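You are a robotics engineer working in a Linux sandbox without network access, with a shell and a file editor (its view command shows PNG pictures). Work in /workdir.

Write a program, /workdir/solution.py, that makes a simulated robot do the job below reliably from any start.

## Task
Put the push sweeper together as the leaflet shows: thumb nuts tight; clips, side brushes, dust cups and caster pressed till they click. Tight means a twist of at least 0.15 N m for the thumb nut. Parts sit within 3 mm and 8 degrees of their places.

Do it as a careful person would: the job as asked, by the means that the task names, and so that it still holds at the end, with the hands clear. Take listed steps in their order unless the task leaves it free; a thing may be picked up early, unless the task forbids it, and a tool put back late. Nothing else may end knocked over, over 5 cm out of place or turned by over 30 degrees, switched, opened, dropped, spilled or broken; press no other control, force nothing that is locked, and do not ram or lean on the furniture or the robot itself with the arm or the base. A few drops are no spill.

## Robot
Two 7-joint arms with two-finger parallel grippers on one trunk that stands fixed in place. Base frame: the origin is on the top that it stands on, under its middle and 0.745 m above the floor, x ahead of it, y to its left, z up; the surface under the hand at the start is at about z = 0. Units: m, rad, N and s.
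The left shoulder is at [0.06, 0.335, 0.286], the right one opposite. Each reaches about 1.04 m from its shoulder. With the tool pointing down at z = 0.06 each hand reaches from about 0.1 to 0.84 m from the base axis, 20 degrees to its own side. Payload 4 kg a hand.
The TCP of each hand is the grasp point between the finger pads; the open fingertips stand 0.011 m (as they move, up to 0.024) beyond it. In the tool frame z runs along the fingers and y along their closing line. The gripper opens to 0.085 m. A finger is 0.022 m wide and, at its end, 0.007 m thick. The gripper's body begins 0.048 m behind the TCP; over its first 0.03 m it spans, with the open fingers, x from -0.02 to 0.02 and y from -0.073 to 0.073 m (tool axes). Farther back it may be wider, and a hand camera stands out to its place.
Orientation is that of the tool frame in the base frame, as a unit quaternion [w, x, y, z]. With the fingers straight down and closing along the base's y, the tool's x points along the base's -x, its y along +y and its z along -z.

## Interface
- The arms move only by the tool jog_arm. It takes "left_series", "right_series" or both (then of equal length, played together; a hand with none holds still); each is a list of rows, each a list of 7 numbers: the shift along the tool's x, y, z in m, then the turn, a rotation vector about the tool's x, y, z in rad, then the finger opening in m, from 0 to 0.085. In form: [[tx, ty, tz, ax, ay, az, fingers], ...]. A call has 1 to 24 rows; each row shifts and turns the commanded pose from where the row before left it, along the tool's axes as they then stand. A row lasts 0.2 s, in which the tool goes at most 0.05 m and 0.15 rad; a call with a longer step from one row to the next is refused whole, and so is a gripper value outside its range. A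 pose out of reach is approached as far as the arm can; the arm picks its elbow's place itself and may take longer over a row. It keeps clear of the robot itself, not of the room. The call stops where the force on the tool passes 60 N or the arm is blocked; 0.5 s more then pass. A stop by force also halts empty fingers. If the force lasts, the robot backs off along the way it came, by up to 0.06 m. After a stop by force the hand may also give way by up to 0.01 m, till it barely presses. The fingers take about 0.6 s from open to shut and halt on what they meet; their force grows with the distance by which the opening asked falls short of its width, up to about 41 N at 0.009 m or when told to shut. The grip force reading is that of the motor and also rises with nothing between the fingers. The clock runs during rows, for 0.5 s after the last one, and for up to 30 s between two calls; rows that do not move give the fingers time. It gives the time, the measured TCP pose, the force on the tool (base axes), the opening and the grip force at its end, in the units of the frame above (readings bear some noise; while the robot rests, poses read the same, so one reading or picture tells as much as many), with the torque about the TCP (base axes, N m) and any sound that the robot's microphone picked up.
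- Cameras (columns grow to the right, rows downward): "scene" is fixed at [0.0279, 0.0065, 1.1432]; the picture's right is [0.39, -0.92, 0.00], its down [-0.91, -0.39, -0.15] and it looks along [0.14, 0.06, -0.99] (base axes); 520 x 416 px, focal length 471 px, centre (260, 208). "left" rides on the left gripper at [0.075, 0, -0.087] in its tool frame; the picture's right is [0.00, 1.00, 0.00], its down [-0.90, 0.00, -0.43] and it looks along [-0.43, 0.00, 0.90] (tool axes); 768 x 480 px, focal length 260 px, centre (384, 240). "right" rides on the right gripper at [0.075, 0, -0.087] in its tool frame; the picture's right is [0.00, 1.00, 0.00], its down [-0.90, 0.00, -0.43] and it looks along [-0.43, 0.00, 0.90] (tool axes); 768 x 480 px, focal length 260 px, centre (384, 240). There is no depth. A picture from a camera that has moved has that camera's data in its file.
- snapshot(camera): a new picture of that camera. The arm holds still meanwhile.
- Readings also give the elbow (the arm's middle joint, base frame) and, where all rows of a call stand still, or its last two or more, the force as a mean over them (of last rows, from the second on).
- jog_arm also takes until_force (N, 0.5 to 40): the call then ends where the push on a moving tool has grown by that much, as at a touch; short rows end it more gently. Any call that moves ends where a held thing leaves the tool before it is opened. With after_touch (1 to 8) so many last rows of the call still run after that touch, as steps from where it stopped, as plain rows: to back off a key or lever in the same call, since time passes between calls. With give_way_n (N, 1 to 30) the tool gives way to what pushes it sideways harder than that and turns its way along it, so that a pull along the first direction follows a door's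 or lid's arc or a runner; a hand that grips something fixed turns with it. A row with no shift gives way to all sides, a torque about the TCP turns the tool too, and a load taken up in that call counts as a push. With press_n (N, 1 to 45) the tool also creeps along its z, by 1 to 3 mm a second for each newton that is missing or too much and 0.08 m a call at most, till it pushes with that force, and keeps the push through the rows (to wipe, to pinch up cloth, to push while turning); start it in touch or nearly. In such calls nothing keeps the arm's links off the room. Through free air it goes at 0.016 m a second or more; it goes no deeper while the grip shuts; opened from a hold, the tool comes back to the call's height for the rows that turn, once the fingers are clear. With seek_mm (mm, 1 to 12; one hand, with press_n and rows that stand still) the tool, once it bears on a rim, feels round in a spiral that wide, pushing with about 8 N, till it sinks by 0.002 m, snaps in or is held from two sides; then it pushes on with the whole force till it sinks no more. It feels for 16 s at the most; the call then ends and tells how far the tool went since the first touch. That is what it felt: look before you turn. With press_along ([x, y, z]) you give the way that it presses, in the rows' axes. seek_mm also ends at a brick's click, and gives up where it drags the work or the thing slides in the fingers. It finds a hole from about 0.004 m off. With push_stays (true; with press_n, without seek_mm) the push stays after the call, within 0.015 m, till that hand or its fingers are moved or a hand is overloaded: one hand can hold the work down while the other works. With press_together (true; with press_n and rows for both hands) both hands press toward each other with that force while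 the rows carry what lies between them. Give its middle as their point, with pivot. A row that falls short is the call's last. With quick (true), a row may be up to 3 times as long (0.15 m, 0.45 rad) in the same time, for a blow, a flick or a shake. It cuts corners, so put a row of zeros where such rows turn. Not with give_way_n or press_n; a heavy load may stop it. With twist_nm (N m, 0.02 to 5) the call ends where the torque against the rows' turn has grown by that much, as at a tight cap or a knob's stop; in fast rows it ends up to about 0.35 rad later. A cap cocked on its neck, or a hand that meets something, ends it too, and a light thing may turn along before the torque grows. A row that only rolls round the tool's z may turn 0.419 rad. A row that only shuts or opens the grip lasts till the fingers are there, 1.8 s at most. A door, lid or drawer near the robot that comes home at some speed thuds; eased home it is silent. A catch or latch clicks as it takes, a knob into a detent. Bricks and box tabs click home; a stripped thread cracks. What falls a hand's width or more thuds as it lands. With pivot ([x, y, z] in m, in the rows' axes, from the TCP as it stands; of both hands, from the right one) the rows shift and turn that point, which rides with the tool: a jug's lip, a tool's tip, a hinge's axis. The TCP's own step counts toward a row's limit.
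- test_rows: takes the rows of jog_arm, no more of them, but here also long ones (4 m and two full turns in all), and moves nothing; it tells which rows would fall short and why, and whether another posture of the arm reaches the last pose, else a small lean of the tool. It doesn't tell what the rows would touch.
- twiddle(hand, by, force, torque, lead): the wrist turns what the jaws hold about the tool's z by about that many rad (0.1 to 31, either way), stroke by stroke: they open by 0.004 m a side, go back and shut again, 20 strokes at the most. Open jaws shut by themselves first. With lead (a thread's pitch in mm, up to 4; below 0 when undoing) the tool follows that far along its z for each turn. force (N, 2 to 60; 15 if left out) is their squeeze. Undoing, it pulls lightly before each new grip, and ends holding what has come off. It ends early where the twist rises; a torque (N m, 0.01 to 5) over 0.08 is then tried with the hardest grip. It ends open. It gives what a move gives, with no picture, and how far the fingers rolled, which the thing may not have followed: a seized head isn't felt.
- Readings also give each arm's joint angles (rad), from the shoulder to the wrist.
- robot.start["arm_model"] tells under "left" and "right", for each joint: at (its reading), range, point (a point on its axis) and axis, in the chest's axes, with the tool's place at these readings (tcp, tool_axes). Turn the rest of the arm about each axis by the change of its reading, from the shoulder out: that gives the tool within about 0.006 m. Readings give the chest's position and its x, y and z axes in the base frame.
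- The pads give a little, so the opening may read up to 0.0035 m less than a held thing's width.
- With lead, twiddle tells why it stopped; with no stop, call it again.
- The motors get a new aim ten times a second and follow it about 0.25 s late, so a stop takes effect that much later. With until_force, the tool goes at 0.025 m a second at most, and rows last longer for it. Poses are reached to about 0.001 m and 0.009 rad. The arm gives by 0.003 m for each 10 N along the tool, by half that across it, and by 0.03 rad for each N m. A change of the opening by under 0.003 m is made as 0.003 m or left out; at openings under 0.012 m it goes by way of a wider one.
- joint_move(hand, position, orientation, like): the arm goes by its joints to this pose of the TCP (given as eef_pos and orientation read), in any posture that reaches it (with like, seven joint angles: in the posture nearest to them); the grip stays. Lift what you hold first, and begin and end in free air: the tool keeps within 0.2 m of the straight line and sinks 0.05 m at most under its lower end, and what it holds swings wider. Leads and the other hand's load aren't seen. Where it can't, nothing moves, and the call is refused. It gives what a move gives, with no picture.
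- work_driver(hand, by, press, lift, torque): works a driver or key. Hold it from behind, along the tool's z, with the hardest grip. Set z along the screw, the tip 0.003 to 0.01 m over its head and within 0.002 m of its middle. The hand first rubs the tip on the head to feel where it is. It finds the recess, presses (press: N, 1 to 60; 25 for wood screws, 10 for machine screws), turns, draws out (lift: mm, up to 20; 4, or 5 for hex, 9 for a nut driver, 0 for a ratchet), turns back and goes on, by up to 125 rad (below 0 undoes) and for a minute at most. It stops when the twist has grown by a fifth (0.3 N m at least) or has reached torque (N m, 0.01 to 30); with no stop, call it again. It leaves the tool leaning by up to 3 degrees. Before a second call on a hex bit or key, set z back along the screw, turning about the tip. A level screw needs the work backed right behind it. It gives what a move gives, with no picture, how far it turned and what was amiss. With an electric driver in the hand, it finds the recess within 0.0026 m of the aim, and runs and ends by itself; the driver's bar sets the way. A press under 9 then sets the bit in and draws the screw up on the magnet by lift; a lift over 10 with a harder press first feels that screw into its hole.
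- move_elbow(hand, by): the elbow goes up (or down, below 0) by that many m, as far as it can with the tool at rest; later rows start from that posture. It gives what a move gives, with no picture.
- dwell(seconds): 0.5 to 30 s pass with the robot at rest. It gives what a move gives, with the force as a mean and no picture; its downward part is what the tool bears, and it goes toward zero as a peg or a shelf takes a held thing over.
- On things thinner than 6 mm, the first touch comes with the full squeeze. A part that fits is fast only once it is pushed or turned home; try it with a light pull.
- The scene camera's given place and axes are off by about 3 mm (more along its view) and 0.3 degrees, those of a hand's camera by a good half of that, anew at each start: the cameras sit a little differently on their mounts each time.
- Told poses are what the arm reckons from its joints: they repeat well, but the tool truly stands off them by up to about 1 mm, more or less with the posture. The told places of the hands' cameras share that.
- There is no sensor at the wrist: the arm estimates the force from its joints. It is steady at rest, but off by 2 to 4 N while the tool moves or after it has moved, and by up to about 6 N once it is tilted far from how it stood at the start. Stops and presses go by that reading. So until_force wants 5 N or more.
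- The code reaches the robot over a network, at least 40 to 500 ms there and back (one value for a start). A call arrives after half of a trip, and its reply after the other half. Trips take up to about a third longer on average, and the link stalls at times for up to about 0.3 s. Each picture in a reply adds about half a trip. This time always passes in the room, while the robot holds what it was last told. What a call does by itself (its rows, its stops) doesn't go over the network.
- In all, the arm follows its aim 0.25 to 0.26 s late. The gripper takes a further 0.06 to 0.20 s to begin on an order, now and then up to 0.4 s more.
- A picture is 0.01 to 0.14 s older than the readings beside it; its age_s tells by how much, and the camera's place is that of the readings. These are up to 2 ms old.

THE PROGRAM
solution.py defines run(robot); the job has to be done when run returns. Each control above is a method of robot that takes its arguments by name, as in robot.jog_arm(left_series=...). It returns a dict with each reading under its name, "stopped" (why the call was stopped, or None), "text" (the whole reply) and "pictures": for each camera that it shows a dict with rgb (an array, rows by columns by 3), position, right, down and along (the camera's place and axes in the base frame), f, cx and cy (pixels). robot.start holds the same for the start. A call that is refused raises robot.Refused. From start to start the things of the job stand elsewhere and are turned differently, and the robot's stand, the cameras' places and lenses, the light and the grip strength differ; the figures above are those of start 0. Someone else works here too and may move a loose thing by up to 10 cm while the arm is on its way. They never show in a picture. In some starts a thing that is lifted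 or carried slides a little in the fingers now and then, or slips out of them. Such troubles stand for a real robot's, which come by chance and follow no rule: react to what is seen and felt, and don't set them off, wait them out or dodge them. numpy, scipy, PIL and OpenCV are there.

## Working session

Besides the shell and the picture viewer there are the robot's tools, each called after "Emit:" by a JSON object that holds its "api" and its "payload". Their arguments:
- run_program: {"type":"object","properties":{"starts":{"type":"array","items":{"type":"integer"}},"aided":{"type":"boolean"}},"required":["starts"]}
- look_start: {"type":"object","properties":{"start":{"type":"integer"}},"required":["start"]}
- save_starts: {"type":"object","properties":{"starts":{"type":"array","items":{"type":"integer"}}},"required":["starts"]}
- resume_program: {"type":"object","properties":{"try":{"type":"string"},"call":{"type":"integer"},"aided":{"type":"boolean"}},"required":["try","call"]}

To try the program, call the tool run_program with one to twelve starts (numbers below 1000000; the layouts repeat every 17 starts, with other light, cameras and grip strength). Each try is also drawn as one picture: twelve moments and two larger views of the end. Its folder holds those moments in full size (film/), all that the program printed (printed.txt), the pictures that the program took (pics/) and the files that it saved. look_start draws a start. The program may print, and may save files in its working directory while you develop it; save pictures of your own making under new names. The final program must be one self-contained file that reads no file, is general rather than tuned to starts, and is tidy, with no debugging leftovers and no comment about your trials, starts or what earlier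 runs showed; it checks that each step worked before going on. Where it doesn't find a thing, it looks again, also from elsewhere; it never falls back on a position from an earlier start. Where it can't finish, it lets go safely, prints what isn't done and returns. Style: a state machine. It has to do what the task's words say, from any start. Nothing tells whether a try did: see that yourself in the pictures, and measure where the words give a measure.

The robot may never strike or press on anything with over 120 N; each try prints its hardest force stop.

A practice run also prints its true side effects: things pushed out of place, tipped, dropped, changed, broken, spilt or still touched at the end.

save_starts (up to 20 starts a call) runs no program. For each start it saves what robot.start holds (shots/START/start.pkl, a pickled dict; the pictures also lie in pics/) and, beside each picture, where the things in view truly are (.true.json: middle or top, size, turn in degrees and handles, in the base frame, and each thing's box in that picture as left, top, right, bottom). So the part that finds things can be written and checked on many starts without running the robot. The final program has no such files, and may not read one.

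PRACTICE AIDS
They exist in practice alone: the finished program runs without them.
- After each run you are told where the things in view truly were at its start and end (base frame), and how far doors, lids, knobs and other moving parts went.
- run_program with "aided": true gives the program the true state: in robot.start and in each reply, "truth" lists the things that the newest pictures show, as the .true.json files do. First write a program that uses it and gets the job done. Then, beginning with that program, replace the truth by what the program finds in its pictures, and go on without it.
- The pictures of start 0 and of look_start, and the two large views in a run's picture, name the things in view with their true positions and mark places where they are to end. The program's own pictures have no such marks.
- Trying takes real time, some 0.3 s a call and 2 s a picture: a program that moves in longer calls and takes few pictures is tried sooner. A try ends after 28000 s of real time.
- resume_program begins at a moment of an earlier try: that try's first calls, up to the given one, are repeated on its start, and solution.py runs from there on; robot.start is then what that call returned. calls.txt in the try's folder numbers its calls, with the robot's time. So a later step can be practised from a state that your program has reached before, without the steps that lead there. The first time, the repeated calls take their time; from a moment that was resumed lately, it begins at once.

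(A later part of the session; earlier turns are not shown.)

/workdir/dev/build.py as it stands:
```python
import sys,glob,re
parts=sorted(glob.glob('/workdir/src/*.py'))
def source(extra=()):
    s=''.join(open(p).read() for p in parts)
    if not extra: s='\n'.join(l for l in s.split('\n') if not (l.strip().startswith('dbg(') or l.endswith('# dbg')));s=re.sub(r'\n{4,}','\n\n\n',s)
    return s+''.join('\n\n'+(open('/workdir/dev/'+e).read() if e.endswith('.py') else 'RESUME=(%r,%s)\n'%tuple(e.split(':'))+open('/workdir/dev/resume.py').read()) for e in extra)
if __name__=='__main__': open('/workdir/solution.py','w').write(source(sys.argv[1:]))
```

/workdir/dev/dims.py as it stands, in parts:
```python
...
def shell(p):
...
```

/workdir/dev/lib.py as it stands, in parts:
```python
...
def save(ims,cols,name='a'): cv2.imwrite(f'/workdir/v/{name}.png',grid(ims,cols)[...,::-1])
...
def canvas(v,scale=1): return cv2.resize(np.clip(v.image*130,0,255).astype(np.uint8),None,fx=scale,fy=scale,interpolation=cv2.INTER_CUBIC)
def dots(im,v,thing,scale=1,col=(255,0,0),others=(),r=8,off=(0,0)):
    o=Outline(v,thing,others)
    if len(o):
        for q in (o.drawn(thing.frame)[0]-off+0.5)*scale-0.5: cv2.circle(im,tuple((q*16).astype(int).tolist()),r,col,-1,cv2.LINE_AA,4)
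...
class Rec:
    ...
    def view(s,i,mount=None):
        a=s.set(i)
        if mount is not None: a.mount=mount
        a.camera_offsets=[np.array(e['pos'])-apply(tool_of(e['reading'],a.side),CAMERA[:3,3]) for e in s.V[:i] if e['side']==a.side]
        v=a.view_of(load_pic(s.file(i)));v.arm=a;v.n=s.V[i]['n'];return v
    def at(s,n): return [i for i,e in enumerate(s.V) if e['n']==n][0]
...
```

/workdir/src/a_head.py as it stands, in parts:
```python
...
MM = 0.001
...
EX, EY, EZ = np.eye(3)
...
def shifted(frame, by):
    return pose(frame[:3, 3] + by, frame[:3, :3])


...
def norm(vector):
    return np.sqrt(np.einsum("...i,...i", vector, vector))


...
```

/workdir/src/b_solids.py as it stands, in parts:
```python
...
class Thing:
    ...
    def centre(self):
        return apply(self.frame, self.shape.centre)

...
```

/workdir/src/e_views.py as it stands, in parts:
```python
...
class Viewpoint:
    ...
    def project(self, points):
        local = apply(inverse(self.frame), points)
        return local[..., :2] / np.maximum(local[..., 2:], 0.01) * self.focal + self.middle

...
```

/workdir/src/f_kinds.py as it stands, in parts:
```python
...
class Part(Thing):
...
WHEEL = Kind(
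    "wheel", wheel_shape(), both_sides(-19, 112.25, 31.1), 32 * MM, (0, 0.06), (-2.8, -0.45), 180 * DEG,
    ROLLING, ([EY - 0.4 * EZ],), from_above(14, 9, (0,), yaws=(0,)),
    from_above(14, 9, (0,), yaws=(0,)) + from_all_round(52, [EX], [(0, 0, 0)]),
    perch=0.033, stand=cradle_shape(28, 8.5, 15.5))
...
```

```bash
cd /workdir; sed -n '508,575p' runs/023_start48/log.txt | cut -c1-150 | grep -v notice; echo; sed -n '562,596p' runs/023_start49/log.txt | cut -c1-150| grep -v notice;  echo; sed -n '484,516p' runs/023_start52/log.txt | cut -c1-150| grep -v notice
```

```text
[1055]   close 0.83 [-0.2   0.02 -0.14] [ 0.  -0.   0.1]
[1064]   width 27.7 missed [0.56 0.05 0.23] [ 0.1 -0.1 -0.2] [-1.2 -1.9  2.9]
[1065] ALIGN 2149.6
[1067]   load 0.74 0.74 [ 0.1 -0.3  0.1] 0.2 27.7 
[1067]   settled 0.76 [ 0.5 -0.3 -0.4] [ 0.4 -0.4 -0.1]
[1067]   seat [ 0.35 -0.42 -0.56] [ 0.3  0.4 -0. ]
[1069]   load 0.76 0.76 [-0.1  0.1  0.3] 0.3 27.7 
[1069]   settled 0.76 [-0.2  0.1  0.5] [0.1 0.5 0.1]
[1069]   seat [-0.1  -0.1   0.85] [ 0.1 -0.4  0.1]
[1069] INSERT 2160.4
[1073]   insert 0 gap 1.0 [0.4 0. ] [-1.1 -0.4  3.1]
[1074]   push 18 gap 0.5 [-1.  -1.5 19.5] False
[1075]   push 30 gap -4.3 [-2.4 -3.5 28.9] False
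[1075] RELEASE 2173.0
[1079] CHECK 2180.8
[1080]   placed side brush 1 [0.78 0.78] [ 0.16 -0.07  0.31] [-0.   0.7 -0.7]
[1086]   placed side brush 3 [0.79 0.79 0.79 0.79] [-0.   -0.13  0.3 ] [ 0.2 -0.  -0.8]
[1086] !! the side brush doesn't sit in its place
[1086] CHOOSE 2195.7
[1086] PLAN side brush right 0.26 [0.061 0.087 0.039] [ 0.348 -0.226  0.047] w 27.8 lean 0 0
[1086] APPROACH 2195.7
[1088]   seen 0 True [0. 0. 0.] [0. 0. 0.]
[1088] GRASP 2201.7
[1090]   close 0.76 [ 0.26 -0.13  0.23] [-0.  -0.  -0.1]
[1099]   width 27.7 missed [ 0.21 -0.23 -0.9 ] [-0.1 -0.1  0. ] [ 1.4 -0.4  0.7]
[1100] ALIGN 2221.0
[1102]   load 0.73 0.72 [ 0.1 -0.1  0.6] 0.7 27.7 
[1102]   settled 0.73 [ 0.2 -0.1  0.5] [ 0.5 -0.7  0.1]
[1102]   seat [-0.4   0.25  0.73] [0.4 0.6 0.1]
[1104]   load 0.71 0.71 [-0.1 -0.1  0.1] 0.1 27.7 
[1104]   settled 0.71 [-0.1 -0.1  0.1] [ 0.   0.1 -0.1]
[1104]   seat [-0.03  0.34 -0.04] [ 0.1 -0.2 -0. ]
[1104] INSERT 2227.2
[1108]   insert 0 gap 1.2 [0.2 0.2] [-1.1 -0.8  3.4]
[1109]   push 18 gap 0.7 [-3.1 -2.7 19.8] False
[1110]   push 30 gap -2.9 [-3.9 -2.1 30.7] False
[1110] RELEASE 2240.0
[1114] CHECK 2247.8
[1115]   placed side brush 1 [0.77 0.77] [ 0.08 -0.47  0.82] [0.3 0.5 0.8]
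[1121]   placed side brush 3 [0.76 0.76 0.75 0.76] [ 0.13 -0.13  0.49] [-0.1  0.4  0.7]
[1121] !! the side brush doesn't sit in its place
[1121] CHOOSE 2270.7
[1127]   located side brush 0.82 [0.41  0.067 0.007] up [-0.002  0.005  1.   ] 
[1127] CHOOSE 2287.9
[1127] PLAN side brush right 0.23 [ 0.061 -0.087  0.039] [ 0.351 -0.048  0.047] w 27.8 lean 0 0
[1127] APPROACH 2287.9
[1129]   seen 0 True [0. 0. 0.] [0. 0. 0.]
[1129] GRASP 2297.9
[1131]   close 0.86 [-0.13  0.   -0.03] [-0. -0.  0.]
[1140]   width 27.7 missed [ 0.03 -0.24 -0.31] [-0.   0.1 -0.1] [-0.1 -0.4  0.9]
[1141] ALIGN 2316.7
[1143]   load 0.74 0.74 [ 0.  -0.2 -0.2] 0.3 27.7 
[1143]   settled 0.74 [ 0.2 -0.2 -0.5] [ 0.  -0.6 -0.1]
[1143]   seat [ 0.08 -0.35 -0.51] [-0.   0.6 -0.1]
[1145]   load 0.73 0.73 [-0.1  0.1  0.5] 1.1 27.7 
[1145]   settled 0.73 [-0.2  0.1  0.6] [-0.   1.3  0.3]
[1145]   seat [0.12 0.31 0.81] [-0.  -1.3  0.3]
[1145] INSERT 2322.8
[1149]   insert 0 gap 0.8 [ 0.2 -0. ] [ 1.  -1.9  3.1]
[1150]   push 18 gap 0.4 [-1.7 -1.9 17. ] False
[1151]     heard: snap
[1151]   push 30 gap -3.9 [-2.9 -1.2 29.6] True
[1151] RELEASE 2335.7
[1155] CHECK 2343.7
[1156]   placed side brush 1 [0.78 0.78] [ 0.14 -0.16 -1.11] [ 0.2  0.6 -0.5]
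[1156] RECORD 2343.7

[1233]   load 0.2 0.26 [ 1.4 -0.2  0. ] 4.6 27.6 
[1233]   settled 0.33 [ 1.2 -0.3  0.3] [-0.1 -4.6  0.1]
[1233]   seat [-2.95 -0.3   0.62] [-0.1  0.1  0. ]
[1235]   load 0.22 0.23 [ 3.8 -0.1  0. ] 3.9 27.6 
[1235]   settled 0.42 [ 0.2 -1.4  1.4] [-0.5 -4.1 -0.5]
[1235]   seat [-0.19 -0.11  0.  ] [-0.1 -0.1  0. ]
[1235] INSERT 2011.0
[1239]   insert 0 gap -0.1 [0.4 0.1] [ 1.9 -0.2  1. ]
[1240]   push 18 gap -4.0 [-0.6  0.9 17.2] False
[1241]   push 30 gap -4.1 [-1.4 -0.9 30.1] False
[1241] RELEASE 2021.8
[1245] CHECK 2028.2
[1246]   placed side brush 1 [0.74 0.74] [0.03 0.51 0.68] [ 0.7  0.6 -3. ]
[1252]   placed side brush 3 [0.71 0.71 0.71 0.71] [0.42 0.14 0.74] [ 0.1  1.  -3.4]
[1252] !! the side brush doesn't sit in its place
[1252] CHOOSE 2043.0
[1252] PLAN side brush right 0.88 [ 0.061 -0.087  0.039] [ 0.337 -0.341  0.048] w 27.8 lean 10 10
[1252] APPROACH 2043.0
[1254]   seen 0 True [0. 0. 0.] [0. 0. 0.]
[1254] GRASP 2045.8
[1256]   close 0.55 [-0.03  0.24 -0.02] [-0.   0.   0.1]
[1265]   width 27.6 missed [0.88 0.28 0.49] [ 0.1  0.1 -0. ] [ 0.4 -0.5  1.5]
[1266] ALIGN 2060.2
[1268]   load 0.67 0.66 [-0.1  0.1 -0.1] 0.6 27.6 
[1268]   settled 0.67 [-0.3  0.   0.1] [ 0.8 -0.3 -0.1]
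[1268]   seat [-0.4   0.36  0.03] [ 0.7  0.4 -0.2]
[1270]   load 0.66 0.66 [ 0. -0. -0.] 0.1 27.6 
[1270]   settled 0.66 [ 0.1  0.  -0.1] [-0.1 -0.  -0.1]
[1270]   seat [ 0.33 -0.02 -0.26] [-0.1 -0.  -0.1]
[1270] INSERT 2063.8
[1274]   insert 0 gap 0.8 [0.5 0.1] [ 1.1 -0.1  1.3]
[1275]   push 18 gap 0.3 [ 0.1 -0.1 20.1] False
[1276]     heard: snap
[1276]   push 30 gap -5.2 [-1.8 -0.1 30.1] True

[1056]   load 0.68 0.68 [ 0.1  0.2 -0.1] 0.5 28.1 
[1056]   settled 0.68 [ 0.2  0.2 -0.1] [-0.  -0.4 -0.3]
[1056]   seat [ 0.65 -0.23 -0.07] [-0.   0.3 -0.3]
[1058]   load 0.72 0.72 [ 0.1  0.  -0. ] 0.4 28.1 
[1058]   settled 0.72 [ 0.1  0.  -0.1] [ 0.2 -0.4  0.2]
[1058]   seat [ 0.06 -0.11 -0.05] [0.3 0.4 0.1]
[1058] INSERT 1909.8
[1062]   insert 0 gap 1.4 [0.5 0.1] [-0.6  0.3  4. ]
[1063]   push 18 gap 0.6 [-1.2 -1.6 17.4] False
[1064]   push 30 gap -3.7 [-3.4 -3.  30.9] False
[1064] RELEASE 1921.3
[1068] CHECK 1927.9
[1069]   placed side brush 1 [0.73 0.73] [ 0.11  0.11 -0.04] [ 0.9  0.2 -0.1]
[1075]   placed side brush 3 [0.76 0.76 0.76 0.76] [ 0.51 -0.5   0.04] [-0.4  0.1 -0.1]
[1075] !! the side brush doesn't sit in its place
[1075] CHOOSE 1952.5
[1075] PLAN side brush right 0.64 [0.061 0.087 0.039] [ 0.367 -0.076  0.048] w 27.8 lean 0 0
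[1075] APPROACH 1952.5
[1077]   seen 0 True [0. 0. 0.] [0. 0. 0.]
[1077] GRASP 1957.0
[1079]   close 0.85 [ 0.14 -0.27 -0.09] [-0.  -0.   0.1]
[1088]   width 27.7 missed [-0.1   0.41  0.12] [-0.2  0.1 -0. ] [-2.   1.3  1.7]
[1089] ALIGN 1972.8
[1091]   load 0.72 0.72 [0.  0.2 0. ] 0.2 27.7 
[1091]   settled 0.74 [ 0.8  0.2 -0.7] [-0.   0.5 -0. ]
[1091]   seat [ 1.22  0.1  -0.54] [ 0.1 -0.5 -0. ]
[1093]   load 0.78 0.78 [ 0.  0. -0.] 0.0 27.7 
[1093]   settled 0.78 [ 0.  0. -0.] [-0.1 -0.   0.1]
[1093]   seat [-0.44  0.08  0.21] [-0.1  0.   0.1]
[1093] INSERT 1985.4
[1097]   insert 0 gap 0.3 [-0.  -0.2] [-1.   0.8  1.8]
[1098]   push 18 gap -0.7 [-3.2 -0.3 19.1] False
```

```bash
cd /workdir; cat src/f_kinds.py
```

```text
# ---------------------------------------------------------------- the kinds of part

def both_sides(x, y, z):
    return [pose(np.array([x, side * y, z]) * MM) for side in (1, -1)]


def in_the_middle(x, z):
    return [pose(np.array([x, 0, z]) * MM)]


def spins_about(axis, degrees):
    return np.array([spun(axis * angle * DEG) for angle in degrees])


ROUND = spins_about(EZ, range(0, 360, 15))
END_FOR_END = spins_about(EZ, (0, 180))
ONE_WAY = spins_about(EZ, (0,))
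ROLLING = np.vstack([spins_about(EY, range(0, 360, 10)) @ spin for spin in END_FOR_END])
UPRIGHT, OVERTURNED, ON_SIDE, ON_END = -EZ, EZ, EX, EY
GEAR_DOWNS = ([EX + 0.55 * EZ], [OVERTURNED])
TILTS = (0, 10, -10, 20, -20, 30, -30, 45, -45)


@dataclass
class Grasps:
    """Frames of the tool in a part's frame, and the part's width between the pads in each."""
    frames: np.ndarray
    widths: np.ndarray

    def __add__(self, other):
        return Grasps(np.vstack([self.frames, other.frames]), np.r_[self.widths, other.widths])

    def __getitem__(self, rows):
        return Grasps(self.frames[rows], self.widths[rows])


def from_above(width, level, tilts=TILTS, spots=(0,), yaws=(90,)):
    """Grasps in which the pads reach down to a level (mm) and close along y, turned by a yaw."""
    frames = []
    for yaw, spot, tilt in itertools.product(yaws, spots, np.multiply(tilts, DEG)):
        aside = np.clip(15 * math.sin(tilt), -10, 10)
        touch = pose(np.array([spot, 0, level + abs(math.sin(tilt)) * (11 - abs(aside))]) * MM, turn(EY * tilt) @ DOWN)
        frames.append(spun(EZ * yaw * DEG) @ touch @ pose((aside * MM, 0, -tip_reach(width * MM))))
    return Grasps(np.array(frames), np.full(len(frames), width * MM))


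def from_all_round(width, axes, points):
    """Grasps that close along one of the axes, with the ends of the pads on one of the points (mm)."""
    frames = [pose(np.multiply(point, MM), aligning(EY, axis)) @ spin
              @ pose((aside * MM, 0, depth * MM - tip_reach(width * MM)))
              for axis, point, spin in itertools.product(axes, points, spins_about(EY, range(0, 360, 15)))
              for aside, depth in itertools.product((-7, -3.5, 0, 3.5, 7), (3.5, 7))]
    return Grasps(np.array(frames), np.full(len(frames), width * MM))


@dataclass(eq=False)
class Kind:
    """How a part looks, how it is held, and where and how it goes into the shell."""
    name: str
    shape: Shape
    places: list                # its frames in the finished shell
    entry: float                # how far above its place it first meets the shell
    tint: tuple                 # log of red and of blue over green
    shade: tuple                # the range of the log of its brightness over the table's
    period: float               # the turn about its z after which it looks the same
    spins: np.ndarray           # the turns of it that make no difference to its place
    downs: tuple                # the other sides on which it can rest: one trip away from upright, and two
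    grasps: Grasps              # to fit it with
    pinches: Grasps             # to take it up with, however it lies
    rights_itself: int = 0      # from how many degrees it falls back upright
    clicks: bool = False
    threaded: bool = False
    meshes: bool = False        # its teeth may come to stand on those of its neighbour
    perch: float = None         # the height of its frame on the stand that it comes on
    stand: Shape = None
    painted: slice = field(default_factory=lambda: slice(None))     # the solids that have its colour
    doubt: float = None         # the score that other things reach as such a part
    rests: list = field(init=False)     # its frames when it lies on the table
    trips: list = field(init=False)     # how many it takes to set it upright from each of them

    def __post_init__(self):
        self.doubt = self.doubt or (0.4 if self.is_grey else 0.3)
        facets = ConvexHull(self.shape.corners).equations
        self.rests, self.trips = [], []
        for trips, downs in enumerate([[UPRIGHT], *self.downs]):
            for down in downs:
                *normal, offset = facets[np.argmax(facets[:, :3] @ unit(down))]
                self.rests.append(pose((0, 0, -offset), aligning(np.array(normal), -EZ)))
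                self.trips.append(trips)

    @property
    def likenesses(self):
        """The turns about its z after which it looks the same."""
        return spins_about(EZ, np.arange(0, 359, self.period / DEG or 1))

    @property
    def headroom(self):
        """How far above its place it may stand, to count as seated or be driven home from there."""
        return self.entry + 2 * MM if self.threaded else 6.5 * MM if self.clicks else 2.7 * MM

    @property
    def is_grey(self):
        return norm(np.array(self.tint)) < 0.2

    @property
    def is_dark(self):
        return self.shade[1] < 0


@dataclass(eq=False)
class Part(Thing):
    kind: Kind
    fitted: bool = False
    score: float = 0.0          # in the view that gave its frame
    seen_from: float = math.inf
    evidence: float = 0.0       # gathered over all the views of it
    eyes: tuple = ()            # the places from which it has been seen
    studied: bool = False       # its frame comes from several views at once
    askew: bool = False         # it lies on other things, not in one of its rests

    @property
    def is_sure(self):
        return self.studied or self.evidence >= 0.38

    @property
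    def trust(self):
        return (self.score - 0.3) / math.sqrt(max(self.seen_from, 0.3))

    @property
    def is_upright(self):
        return (self.frame @ self.kind.spins)[:, 2, 2].max() > 0.99 and not self.askew

    def overlaps(self, other):
        return min(self.distance(other.centre[None])[0], other.distance(self.centre[None])[0]) < 3 * MM or (
            norm(self.centre - other.centre) < 0.015)

    def offset_from(self, frame):
        """The shift of its middle from that in another frame, and the least turn that makes a difference."""
        turns = np.sum((self.frame @ self.kind.spins)[:, :3, :3] * frame[:3, :3], (1, 2))
        return norm(self.centre - apply(frame, self.shape.centre)), math.acos(min((turns.max() - 1) / 2, 1))

    def height_over(self, place):
        """How far it stands above a place, or None if it is aside or aslant."""
        shift, twist = self.centre - apply(place, self.shape.centre), self.offset_from(place)[1]
        axis = 1 if self.kind.spins is ROLLING else 2
        lean = math.acos(min(abs(self.frame[:3, axis] @ place[:3, axis]), 1))
        return shift[2] if norm(shift[:2]) < 2.7 * MM and lean < 7 * DEG and twist < 12 * DEG else None

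    def move_to(self, frame):
        """Takes that one of the frame's likenesses which is nearest to its own."""
        frames = frame @ self.kind.likenesses
        self.frame = frames[np.sum(frames[:, :3, :3] * self.frame[:3, :3], (1, 2)).argmax()]

    @property
    def stand(self):
        """The stand on which it lies, if any."""
        if self.kind.perch and self.is_upright and abs(self.frame[2, 3] - self.kind.perch) < 2.5 * MM:
            return Thing(self.kind.stand, flat_pose(*self.frame[:2, 3], math.atan2(-self.frame[0, 1], self.frame[1, 1])))
        return None


def gear_kind(name, teeth, radius, x, y, tint, shade, shaft=None):
    return Kind(name, gear_shape(teeth, radius, shaft), both_sides(x, y, 11), 16 * MM, tint, shade, math.tau / teeth,
                ROUND, GEAR_DOWNS[:1 if shaft else 2], from_above(14, 10),
                from_all_round(14, [EX], [(0, 0, 16)]) + from_all_round(2 * radius + 6, [EX], [(0, 0, 4)]),
                30, meshes=True)


SMALL_GEAR = gear_kind("small gear", 12, 9.8, 6, 90, (0.01, -0.02), (-0.45, 0.45))
MIDDLE_GEAR = gear_kind("middle gear", 14, 11.8, 28.4, 76, (0.19, -0.7), (-1, 0.3))
LARGE_GEAR = gear_kind("large gear", 20, 17.7, 61.1, 86.5, (-0.24, 0.43), (-1.2, 0.2), shaft=38)
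COMB = Kind(
    "comb", comb_shape(), in_the_middle(15.75, 4.2), 16 * MM, (-0.35, -0.34), (-1.4, 0), 180 * DEG,
    END_FOR_END, ([ON_END], [ON_SIDE]), from_above(10, 6),
    from_all_round(10, [EX], [(0, y, 18) for y in (-34, 0, 34)]) + from_all_round(37, [EZ, -EZ], [(3, 0, 18.5)]))
ROLLER = Kind(
    "roller", roller_shape(), in_the_middle(-19, 31.1), 9 * MM, (0.23, 0.47), (-1, 0.2), 180 * DEG,
    ROLLING, (), from_above(43, -5, TILTS[:7], (-30, 30)),
    from_above(43, -5, TILTS, (-45, -15, 15, 45)), perch=0.033, stand=cradle_shape(85, 63, 75))
WHEEL = Kind(
    "wheel", wheel_shape(), both_sides(-19, 112.25, 31.1), 32 * MM, (0, 0.06), (-2.8, -0.45), 180 * DEG,
    ROLLING, ([EY - 0.4 * EZ],), from_above(14, 9, (0,), yaws=(0,)),
    from_above(14, 9, (0,), yaws=(0,)) + from_all_round(52, [EX], [(0, 0, 0)]),
    perch=0.033, stand=cradle_shape(28, 8.5, 15.5))
CLIP = Kind(
    "clip", clip_shape(), both_sides(-19, 85.5, 29), 8.2 * MM, (0.52, -0.48), (-0.9, 0.4), 180 * DEG,
    END_FOR_END, ([ON_SIDE, ON_END], [OVERTURNED]), from_above(26.6, 5),
    from_all_round(26.6, [EX], [(0, 0, 10), (0, 10, 10), (0, -10, 10)]) + from_all_round(34, [EY], [(0, 0, 13.5)]),
    20, clicks=True, doubt=0.58)
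COVER = Kind(
    "cover", cover_shape(), in_the_middle(61.1, 31.5), 17.5 * MM, (0.01, -0.01), (0.15, 0.9), 180 * DEG,
    END_FOR_END, (), from_above(46, -2) + from_above(46, 1.5, (0, 10, -10)),
    from_above(46, 1.5, TILTS[:7], (-30, 0, 30)), perch=0.01, stand=Shape([box(-32, 32, -70, 70, 0, 3)]), doubt=0.5)
NUT = Kind(
    "thumb nut", nut_shape(), both_sides(61.1, 27, 37.5), 8.2 * MM, (-0.02, 0.1), (-2.8, -0.3), 0,
    ROUND, ([ON_SIDE], [OVERTURNED]), from_above(25.2, 3, (0,)), from_all_round(25.2, [EX], [(0, 0, 11)]), 20,
    threaded=True)
BRUSH = Kind(
    "side brush", brush_shape(), both_sides(61.1, 86.5, 39), 10 * MM, (0.83, -0.02), (-1.3, 0.2), 120 * DEG,
    ROUND, ([OVERTURNED],), from_above(27.8, 3, spots=(-7, 7)),
    from_all_round(27.8, [EX], [(0, 0, 4), (0, 0, 11)]), 90, clicks=True, painted=slice(1))
CASTER = Kind(
    "caster", caster_shape(), in_the_middle(-69, 30), 9 * MM, (0, 0.01), (-0.7, 0.15), 0,
    ROUND, ([ON_SIDE],), from_above(22, 3), from_all_round(22, [EX], [(0, 0, 14)]), 10, clicks=True)
CUP = Kind(
    "dust cup", cup_shape(), both_sides(-68.9, 64.45, 4.2), 16 * MM, (-0.05, 0.06), (-0.7, 0.5), 360 * DEG,
    ONE_WAY, ([ON_END, -ON_END], [OVERTURNED, ON_SIDE, -ON_SIDE]),
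    from_above(40, 28.5, TILTS[:7], (-9, 9), (90, -90)),
    from_all_round(40, [EX, -EX], [(0, 0, 29), (0, 0, 5)]) + from_all_round(34, [EZ, -EZ], [(0, 0, 17)]),
    20, clicks=True)
KINDS = (SMALL_GEAR, MIDDLE_GEAR, LARGE_GEAR, COMB, ROLLER, WHEEL, CLIP, COVER, NUT, BRUSH, CASTER, CUP)
```

```bash
cd /workdir; grep -h -A40 'PLAN side brush' runs/02[13]_*/log.txt | grep -E 'push|press|placed side' | grep -v '^--' | sed 's/^\[[0-9]*\] *//' | awk '/push 18/{printf "\n"} {printf "%s | ", $0}' | sed 's/\[[^]]*\] \(True\|False\)/\1/g; s/placed side brush//g' | cut -c1-200 | grep -v 'placed' | head -50
```

```text
push 18 gap 0.1 False | push 30 gap -0.9 False |  1 [0.8 0.8] [ 0.65 -0.11  0.93] [ 0.5  0.3 -1.1] | press 25 [0.92 0.15 1.9 ] [-0.3  0.  -0. ] True | 
push 18 gap 0.8 False | push 30 gap -2.9 True |  1 [0.74 0.76] [ 0.09 -0.57 -0.17] [-0.  -0.3  0.9] | 
push 18 gap 0.2 False | push 30 gap -1.4 True |  1 [0.74 0.74] [-0.07  0.36 -0.69] [-0.1  0.   0.7] | 
push 18 gap -0.1 False | push 30 gap -4.0 True |  1 [0.75 0.76] [-0.3  -0.01 -0.49] [-1.1 -0.1 -0.6] | 
push 18 gap -1.2 False | push 30 gap -5.3 False |  1 [0.8 0.8] [0.21 0.03 0.13] [ 1.   0.2 -0.7] |  3 [0.82 0.82 0.82 0.82] [ 0.38 -0.38  0.43] [-0.2 -0.1 -0.8] | 
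push 18 gap 0.7 False | push 30 gap -3.1 True |  1 [0.77 0.77] [ 0.42  0.39 -0.24] [-0.3  0.2 -0.7] | 
push 18 gap 0.9 False | push 30 gap -5.0 True |  1 [0.64 0.66] [-0.05  0.01 -0.72] [0.3 0.2 0.1] | 
push 18 gap 0.6 False | push 30 gap -3.8 True |  1 [0.73 0.72] [-0.29  0.14 -0.65] [ 0.  -0.6 -0. ] | 
push 18 gap -1.0 False | push 30 gap -4.9 True |  1 [0.76 0.75] [ 0.21 -0.09 -1.15] [-0.6  0.1  0. ] | 
push 18 gap 0.5 False | push 30 gap -3.6 True |  1 [0.73 0.73] [-0.06 -0.07 -0.52] [ 0.4  0.2 -0.9] | 
push 18 gap 1.1 False | push 30 gap -4.3 True |  1 [0.61 0.76] [ 0.37 -0.37 -0.57] [0.7 0.5 0.2] | 
push 18 gap -1.8 False | push 30 gap -5.5 True |  1 [0.73 0.73] [ 0.36  0.05 -1.81] [ 0.3 -0.5 -0.1] | 
push 18 gap 1.2 False | push 30 gap -1.2 True |  1 [0.69 0.69] [-0.08  0.03 -0.68] [-0.7  1.3 -0.7] | 
push 18 gap 0.5 False | push 30 gap -4.3 False |  1 [0.78 0.78] [ 0.16 -0.07  0.31] [-0.   0.7 -0.7] |  3 [0.79 0.79 0.79 0.79] [-0.   -0.13  0.3 ] [ 0.2 -0.  -0.8] | 
push 18 gap 0.7 False | push 30 gap -2.9 False |  1 [0.77 0.77] [ 0.08 -0.47  0.82] [0.3 0.5 0.8] |  3 [0.76 0.76 0.75 0.76] [ 0.13 -0.13  0.49] [-0.1  0.4  0.7] | 
push 18 gap 0.4 False | push 30 gap -3.9 True |  1 [0.78 0.78] [ 0.14 -0.16 -1.11] [ 0.2  0.6 -0.5] | 
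push 18 gap 0.5 False | push 30 gap -3.3 True |  1 [0.8 0.8] [ 0.01 -0.22  0.04] [ 0.3  0.3 -0.5] | 
push 18 gap -0.6 False | push 30 gap -4.2 True |  1 [0.33 0.51] [-0.3  -1.22  1.46] [-0.9  1.9 10.1] | 
push 18 gap -4.0 False | push 30 gap -4.1 False |  1 [0.74 0.74] [0.03 0.51 0.68] [ 0.7  0.6 -3. ] |  3 [0.71 0.71 0.71 0.71] [0.42 0.14 0.74] [ 0.1  1.  -3.4] | 
push 18 gap 0.3 False | push 30 gap -5.2 True |  1 [0.64 0.66] [ 0.23  0.19 -0.71] [-0.4 -0.1  0. ] | 
push 18 gap -0.5 False | push 30 gap -4.5 True |  1 [0.47 0.79] [ 0.1  -0.47 -0.57] [0.3 0.7 5.2] | 
push 18 gap 0.5 False | push 30 gap -1.9 True |  1 [0.79 0.79] [-0.07 -0.42 -0.55] [ 0.6  0.1 -0.2] | 
push 18 gap 0.1 False | push 30 gap -4.6 False |  1 [0.79 0.78] [ 0.19  0.18 -0.21] [0.3 1.2 0.2] | press 25 [0.43 0.56 2.27] [-0.   0.   0.1] True | 
push 18 gap 0.6 False | push 30 gap -3.7 False |  1 [0.73 0.73] [ 0.11  0.11 -0.04] [ 0.9  0.2 -0.1] |  3 [0.76 0.76 0.76 0.76] [ 0.51 -0.5   0.04] [-0.4  0.1 -0.1] | 
push 18 gap -0.7 False | push 30 gap -5.1 True |  1 [0.81 0.81] [ 0.01  0.11 -0.95] [ 0.   0.5 -0.4] | 
push 18 gap -0.0 False | push 30 gap -3.7 True |  1 [0.76 0.76] [ 0.19 -0.17 -0.22] [ 0.4  0.2 -0.3] | 
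push 18 gap 0.1 False | push 30 gap -3.8 True |  1 [0.81 0.81] [-0.03 -0.31 -0.29] [0.4 0.2 1.3] | 
push 18 gap 0.4 False | push 30 gap -4.7 True |  1 [0.61 0.61] [ 0.31 -0.03 -0.73] [ 0.6  0.4 -0.7] | 
push 18 gap 0.4 False | push 30 gap -4.9 True |  1 [0.55 0.55] [ 0.12 -0.31 -0.15] [-2.   1.8  2.7] | 
push 18 gap -0.0 False | push 30 gap -4.4 True |  1 [0.72 0.72] [ 0.07  0.41 -1.05] [0.5 0.7 0. ] | 
push 18 gap 0.3 False | push 30 gap -3.7 True |  1 [0.79 0.79] [ 0.3   0.25 -0.87] [-0.5 -0.3  0.7] | 
push 18 gap -0.0 False | push 30 gap -2.9 True | 
push 18 gap -0.9 False | push 30 gap -4.1 True |  1 [0.71 0.71] [ 0.01 -0.07 -0.83] [-0.1 -0.5  0.9] | 
```

```bash
cd /workdir/dev; cat t47.py | head -30; sed -n '1,75p' ../src/b_solids.py; python t47.py 023_start48 409@0.284,-0.247,0.031 411@0.284,-0.247,0.031 413@0.284,-0.247,0.031 415@0.284,-0.247,0.031 421@0.284,-0.247,0.031 463@0.284,-0.247,0.031
```

```text
from lib import *
# t47.py run gain call... : enlarged crop at a point (or the centre of the fingers)
run=sys.argv[1];r=Rec(run);ims=[]
for tok in sys.argv[2:]:
    n,*pt=tok.split('@')
    i=min(range(len(r.V)),key=lambda i:abs(r.V[i]['n']-int(n)));v=r.view(i)
    if pt: p=np.array([float(x) for x in pt[0].split(',')])
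    else: p=v.arm.tool[:3,3]
    c=v.pixels(p[None])[0] if hasattr(v,'pixels') else v.project(p[None])[0]
    x,y=int(c[0]),int(c[1]);h=45
    im=np.pad(v.image,((h,h),(h,h),(0,0)))[y:y+2*h,x:x+2*h]
    im=cv2.resize(np.clip(im**0.55*190,0,255).astype(np.uint8),None,fx=4,fy=4,interpolation=cv2.INTER_CUBIC)
    cv2.putText(im,f'{v.n}',(3,12),0,0.45,(255,0,0),1);ims.append(im)
save(ims,4)


# ---------------------------------------------------------------- shapes (given in mm)

class Solid:
    """A convex body between two outlines that have the same number of corners."""

    def __init__(self, foot, top):
        self.corners = np.vstack([foot, top]) * MM
        self.sides = len(foot)
        foot, top = self.corners[:self.sides], self.corners[self.sides:]
        along = np.roll(foot, -1, 0) - foot
        cap = unit(np.cross(along[0], along[1]))
        normals = np.vstack([unit(np.cross(along, top - foot)), cap, cap])
        anchors = np.vstack([foot, foot[0], top[0]])
        outward = np.sign(np.sum(normals * (anchors - self.corners.mean(0)), 1))
        self.normals = normals * outward[:, None]
        self.offsets = np.sum(self.normals * anchors, 1)

    def turned(self, vector):
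        corners = self.corners @ turn(vector).T / MM
        return Solid(corners[:self.sides], corners[self.sides:])

    def edges(self):
        """Rows of: corner, corner, normal on one side, normal on the other side."""
        n, c, f = self.sides, self.corners, self.normals
        for i in range(n):
            j = (i + 1) % n
            yield c[i], c[j], f[i], f[n]
            yield c[n + i], c[n + j], f[i], f[n + 1]
            yield c[i], c[n + i], f[i], f[(i - 1) % n]


def prism(outline, low, high, axis=2, top=None):
    """An outline drawn out along an axis."""
    def lifted(shape, level):
        return np.insert(np.asarray(shape, float), axis, level, 1)
    return Solid(lifted(outline, low), lifted(outline if top is None else top, high))


def rectangle(x0, x1, y0, y1):
    return [(x0, y0), (x1, y0), (x1, y1), (x0, y1)]


def circle(radius, x=0.0, y=0.0, sides=24):
    angles = (np.arange(sides) + 0.5) * math.tau / sides
    return np.c_[x + radius * np.cos(angles), y + radius * np.sin(angles)]


def rounded(half_x, half_y, radius, steps):
    """A rectangle whose corners are rounded in so many steps."""
    points = []
    for k, (sx, sy) in enumerate([(1, 1), (-1, 1), (-1, -1), (1, -1)]):
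        for angle in (k + np.linspace(0, 1, steps + 1)) * math.pi / 2:
            points.append((sx * (half_x - radius) + radius * math.cos(angle),
                           sy * (half_y - radius) + radius * math.sin(angle)))
    return np.array(points)


def box(x0, x1, y0, y1, z0, z1):
    return prism(rectangle(x0, x1, y0, y1), z0, z1)


def rod(radius, low, high, x=0.0, y=0.0, axis=2, top=None, sides=24):
    return prism(circle(radius, x, y, sides), low, high, axis,
                 None if top is None else circle(top, x, y, sides))


def mark(outline, level, axis=2, facing=1):
    """The edges of a hole or of a print on a flat face."""
    corners = np.insert(np.asarray(outline, float), axis, level, 1) * MM
    normal = np.eye(3)[axis] * facing
    return [(a, b, normal, normal) for a, b in zip(corners, np.roll(corners, -1, 0))]
```

View /workdir/v/a.png

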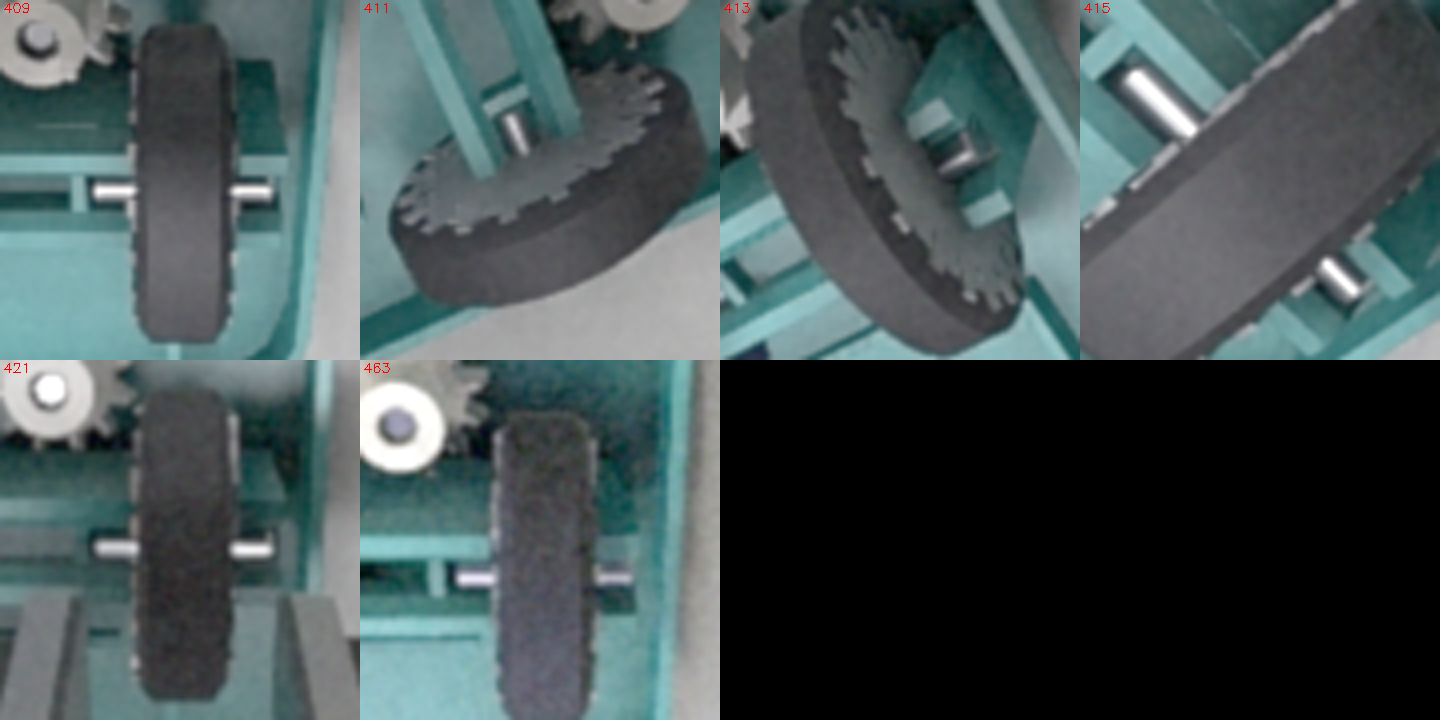

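```bash
cd /workdir; grep -h -B4 'placed wheel' runs/02[13]_*/log.txt | grep -E 'insert|placed' | sed 's/^\[[0-9]*\] *//' | awk '/insert/{printf "\n"} {printf "%s | ", $0}' | cut -c1-150; cd dev; python - <<'EOF'
from lib import *
r=Rec('023_start48');ims=[]
for n in (409,411,413,415):
  v=r.view(r.at(n));room=r.room
  for dz in (0,3*MM):
    p=Part(WHEEL.shape,shifted(room.shell.frame@WHEEL.places[1],EZ*dz),WHEEL)
    if norm(p.centre[:2]-(0.284,-0.247))>0.03: p=Part(WHEEL.shape,shifted(room.shell.frame@WHEEL.places[0],EZ*dz),WHEEL)
    c=v.project(p.centre[None])[0].astype(int);im=canvas(v,3);dots(im,v,p,3,others=room.fitted+[room.shell]);h=170
    ims.append(np.pad(im,((h,h),(h,h),(0,0)))[c[1]*3:c[1]*3+2*h,c[0]*3:c[0]*3+2*h])
save(ims,4)
EOF
```

```text
insert 0 gap 0.2 [ 0.  -0.2] [ 1.3 -3.4  1. ] | placed wheel 1 [0.63 0.65] [0.29 0.18 0.55] [-0.2 -0.1  0.7] | 
insert 0 gap 0.3 [-0.  -0.1] [ 1.5 -1.9  1.2] | placed wheel 1 [0.73 0.73] [ 0.18 -0.14  0.29] [ 0.3 -0.1  0.4] | 
insert 0 gap -0.0 [0.5 0.2] [-1.3  1.1  0.7] | placed wheel 1 [0.64 0.63] [-0.05 -0.06  0.3 ] [ 0.1 -0.1  0.1] | 
insert 0 gap 0.1 [ 0.1 -0.5] [-0.3 -0.1 -0.1] | placed wheel 1 [0.59 0.61] [-0.05 -0.    0.65] [-0.3 -0.1 -0.4] | 
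insert 0 gap 0.3 [0.6 0.1] [-2.2  1.2 -1.8] | placed wheel 1 [0.54 0.58] [ 0.02 -0.19 10.61] [ 0.4  0.  -0.2] | placed wheel 3 [0.54 0.51 0.52 0.54] [
insert 0 gap 0.0 [ 0.3 -0.1] [ 0.2  0.5 -1.3] | placed wheel 1 [0.52 0.52] [-0.09  0.13 -0.59] [ 0.8 -0.1 -1. ] | 
insert 0 gap 0.2 [-0.3 -0.2] [0.5 0.1 0.2] | placed wheel 1 [0.62 0.6 ] [ 0.09  0.17 -0.1 ] [-0.2 -0.1 -0.5] | 
insert 0 gap 1.5 [ 0.1 -0.3] [-0.2 -0.3 -0.5] | placed wheel 1 [0.61 0.53] [-0.07 -0.3   0.5 ] [ 0.5 -0.  -0.7] | 
insert 0 gap -0.3 [-0.4 -0.2] [1.1 1.2 1. ] | placed wheel 1 [0.64 0.58] [-0.23  0.09 -0.06] [-0.5 -0.1  0.2] | 
insert 0 gap 0.4 [ 0.1 -0.1] [-0.1  0.3  1.1] | placed wheel 1 [0.72 0.59] [-0.23  0.24 -0.7 ] [ 0.   0.2 -0. ] | 
insert 0 gap 0.2 [-0.3 -0.1] [-0.8  0.2  0.2] | placed wheel 1 [0.6  0.57] [-0.04  0.08  0.48] [ 0.2 -0.  -1.6] | 
insert 0 gap 0.8 [-0.1  0.2] [-0.3  0.   0.5] | placed wheel 1 [0.6  0.62] [-0.03 -0.07  0.34] [ 0.9  0.  -0.2] | 
insert 0 gap 0.3 [ 0.  -0.3] [-2.5  1.5  2.2] | placed wheel 1 [0.54 0.53] [ 0.06 -0.16  0.58] [-0.3 -0.1 -0.7] | 
insert 0 gap 0.2 [0.1 0.3] [-1.4 -2.3  1. ] | placed wheel 1 [0.63 0.63] [-0.02 -0.15  0.15] [ 0.5 -0.1 -0.1] | 
insert 0 gap 1.1 [0.3 0.2] [-2.6 -3.6  0.7] | placed wheel 1 [0.51 0.57] [-0.1  -0.05  3.16] [ 0.5 -0.1  0.2] | placed wheel 3 [0.53 0.53 0.54 0.53] [
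insert 0 gap 1.4 [0.2 0. ] [ 1.8 -1.1 -0.9] | placed wheel 1 [0.65 0.68] [-1.64  0.04  8.55] [-1.1 -0.   0.5] | placed wheel 3 [0.41 0.53 0.52 0.45] [
insert 1 gap 2.5 [ 0.4 -0.6] [-0.8  0.4  1.1] | placed wheel 1 [0.54 0.54] [ 0.19 -0.19 -0.35] [-0.5 -0.   0.9] | 
insert 0 gap -0.4 [ 0.  -0.1] [ 0.4 -1.9  2. ] | placed wheel 1 [0.54 0.54] [-0.07  0.06  0.72] [-0.2  0.1 -0.6] | 
insert 0 gap 1.4 [ 0.  -0.1] [ 0.3 -1.   0.3] | placed wheel 1 [0.58 0.59] [0.04 0.1  0.66] [-0.3 -0.1 -0.9] | 
insert 0 gap -0.0 [-0.  -0.6] [-2.7 -0.1  0.1] | placed wheel 1 [0.73 0.73] [0.04 0.19 0.86] [-0.5  0.  -0.4] | 
insert 0 gap 0.8 [-0.2  0.1] [-2.3  0.2  1.1] | placed wheel 1 [0.67 0.66] [-0.27 -0.05  0.17] [ 0.1 -0.  -0.1] | 
insert 0 gap -0.0 [0.2 0.5] [-1.3  1.1  2.6] | placed wheel 1 [0.61 0.63] [-0.32 -0.05  0.81] [-0.4  0.   0.9] | 
insert 0 gap 1.3 [ 0.1 -0.1] [0.2 1.6 1.6] | placed wheel 1 [0.67 0.66] [-0.09  0.18 -0.08] [-0.2 -0.   0.1] | 
insert 0 gap -0.3 [-0.5 -0.4] [-1.1 -2.   0. ] | placed wheel 1 [0.63 0.6 ] [-0.04  0.2   0.08] [-0.1 -0.1 -0.2] | 
insert 0 gap 0.2 [-0.  -0.2] [ 0.8 -2.  -0.6] | placed wheel 1 [0.66 0.65] [0.03 0.08 0.02] [-0.1  0.1 -1.2] | 
insert 0 gap -0.1 [-0.   0.2] [-1.9  3.2 -1.1] | placed wheel 1 [0.56 0.57] [-0.08 -0.08  0.44] [ 0.7 -0.1  0.9] | 
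insert 0 gap 0.0 [-0.   0.5] [1.4 0.4 1. ] | placed wheel 1 [0.64 0.67] [0.18 0.2  1.12] [-0.1  0.1  0.5] | 
insert 4 gap -0.1 [-0.1 -0.9] [-1.3  0.6  2. ] | placed wheel 1 [0.59 0.59] [-0.03  0.03 -0.21] [ 1.6  0.2 -0.2] | 
insert 0 gap 0.9 [-0.   0.2] [-1.5 -0.6  1.7] | placed wheel 1 [0.64 0.67] [-0.66 -0.1   3.72] [-0.1 -0.  -0.4] | placed wheel 3 [0.5  0.53 0.53 0.53]
insert 0 gap -0.1 [-0.8  0.1] [-1.8 -0.4  1.2] | placed wheel 1 [0.69 0.66] [-0.03  0.15 -0.56] [-0.3 -0.1  0.4] | 
insert 0 gap 0.2 [-0.6  0.5] [-0.3 -0.1  0.9] | placed wheel 1 [0.52 0.52] [-0.08 -0.27  0.45] [ 0.5 -0.   0.3] | 
```

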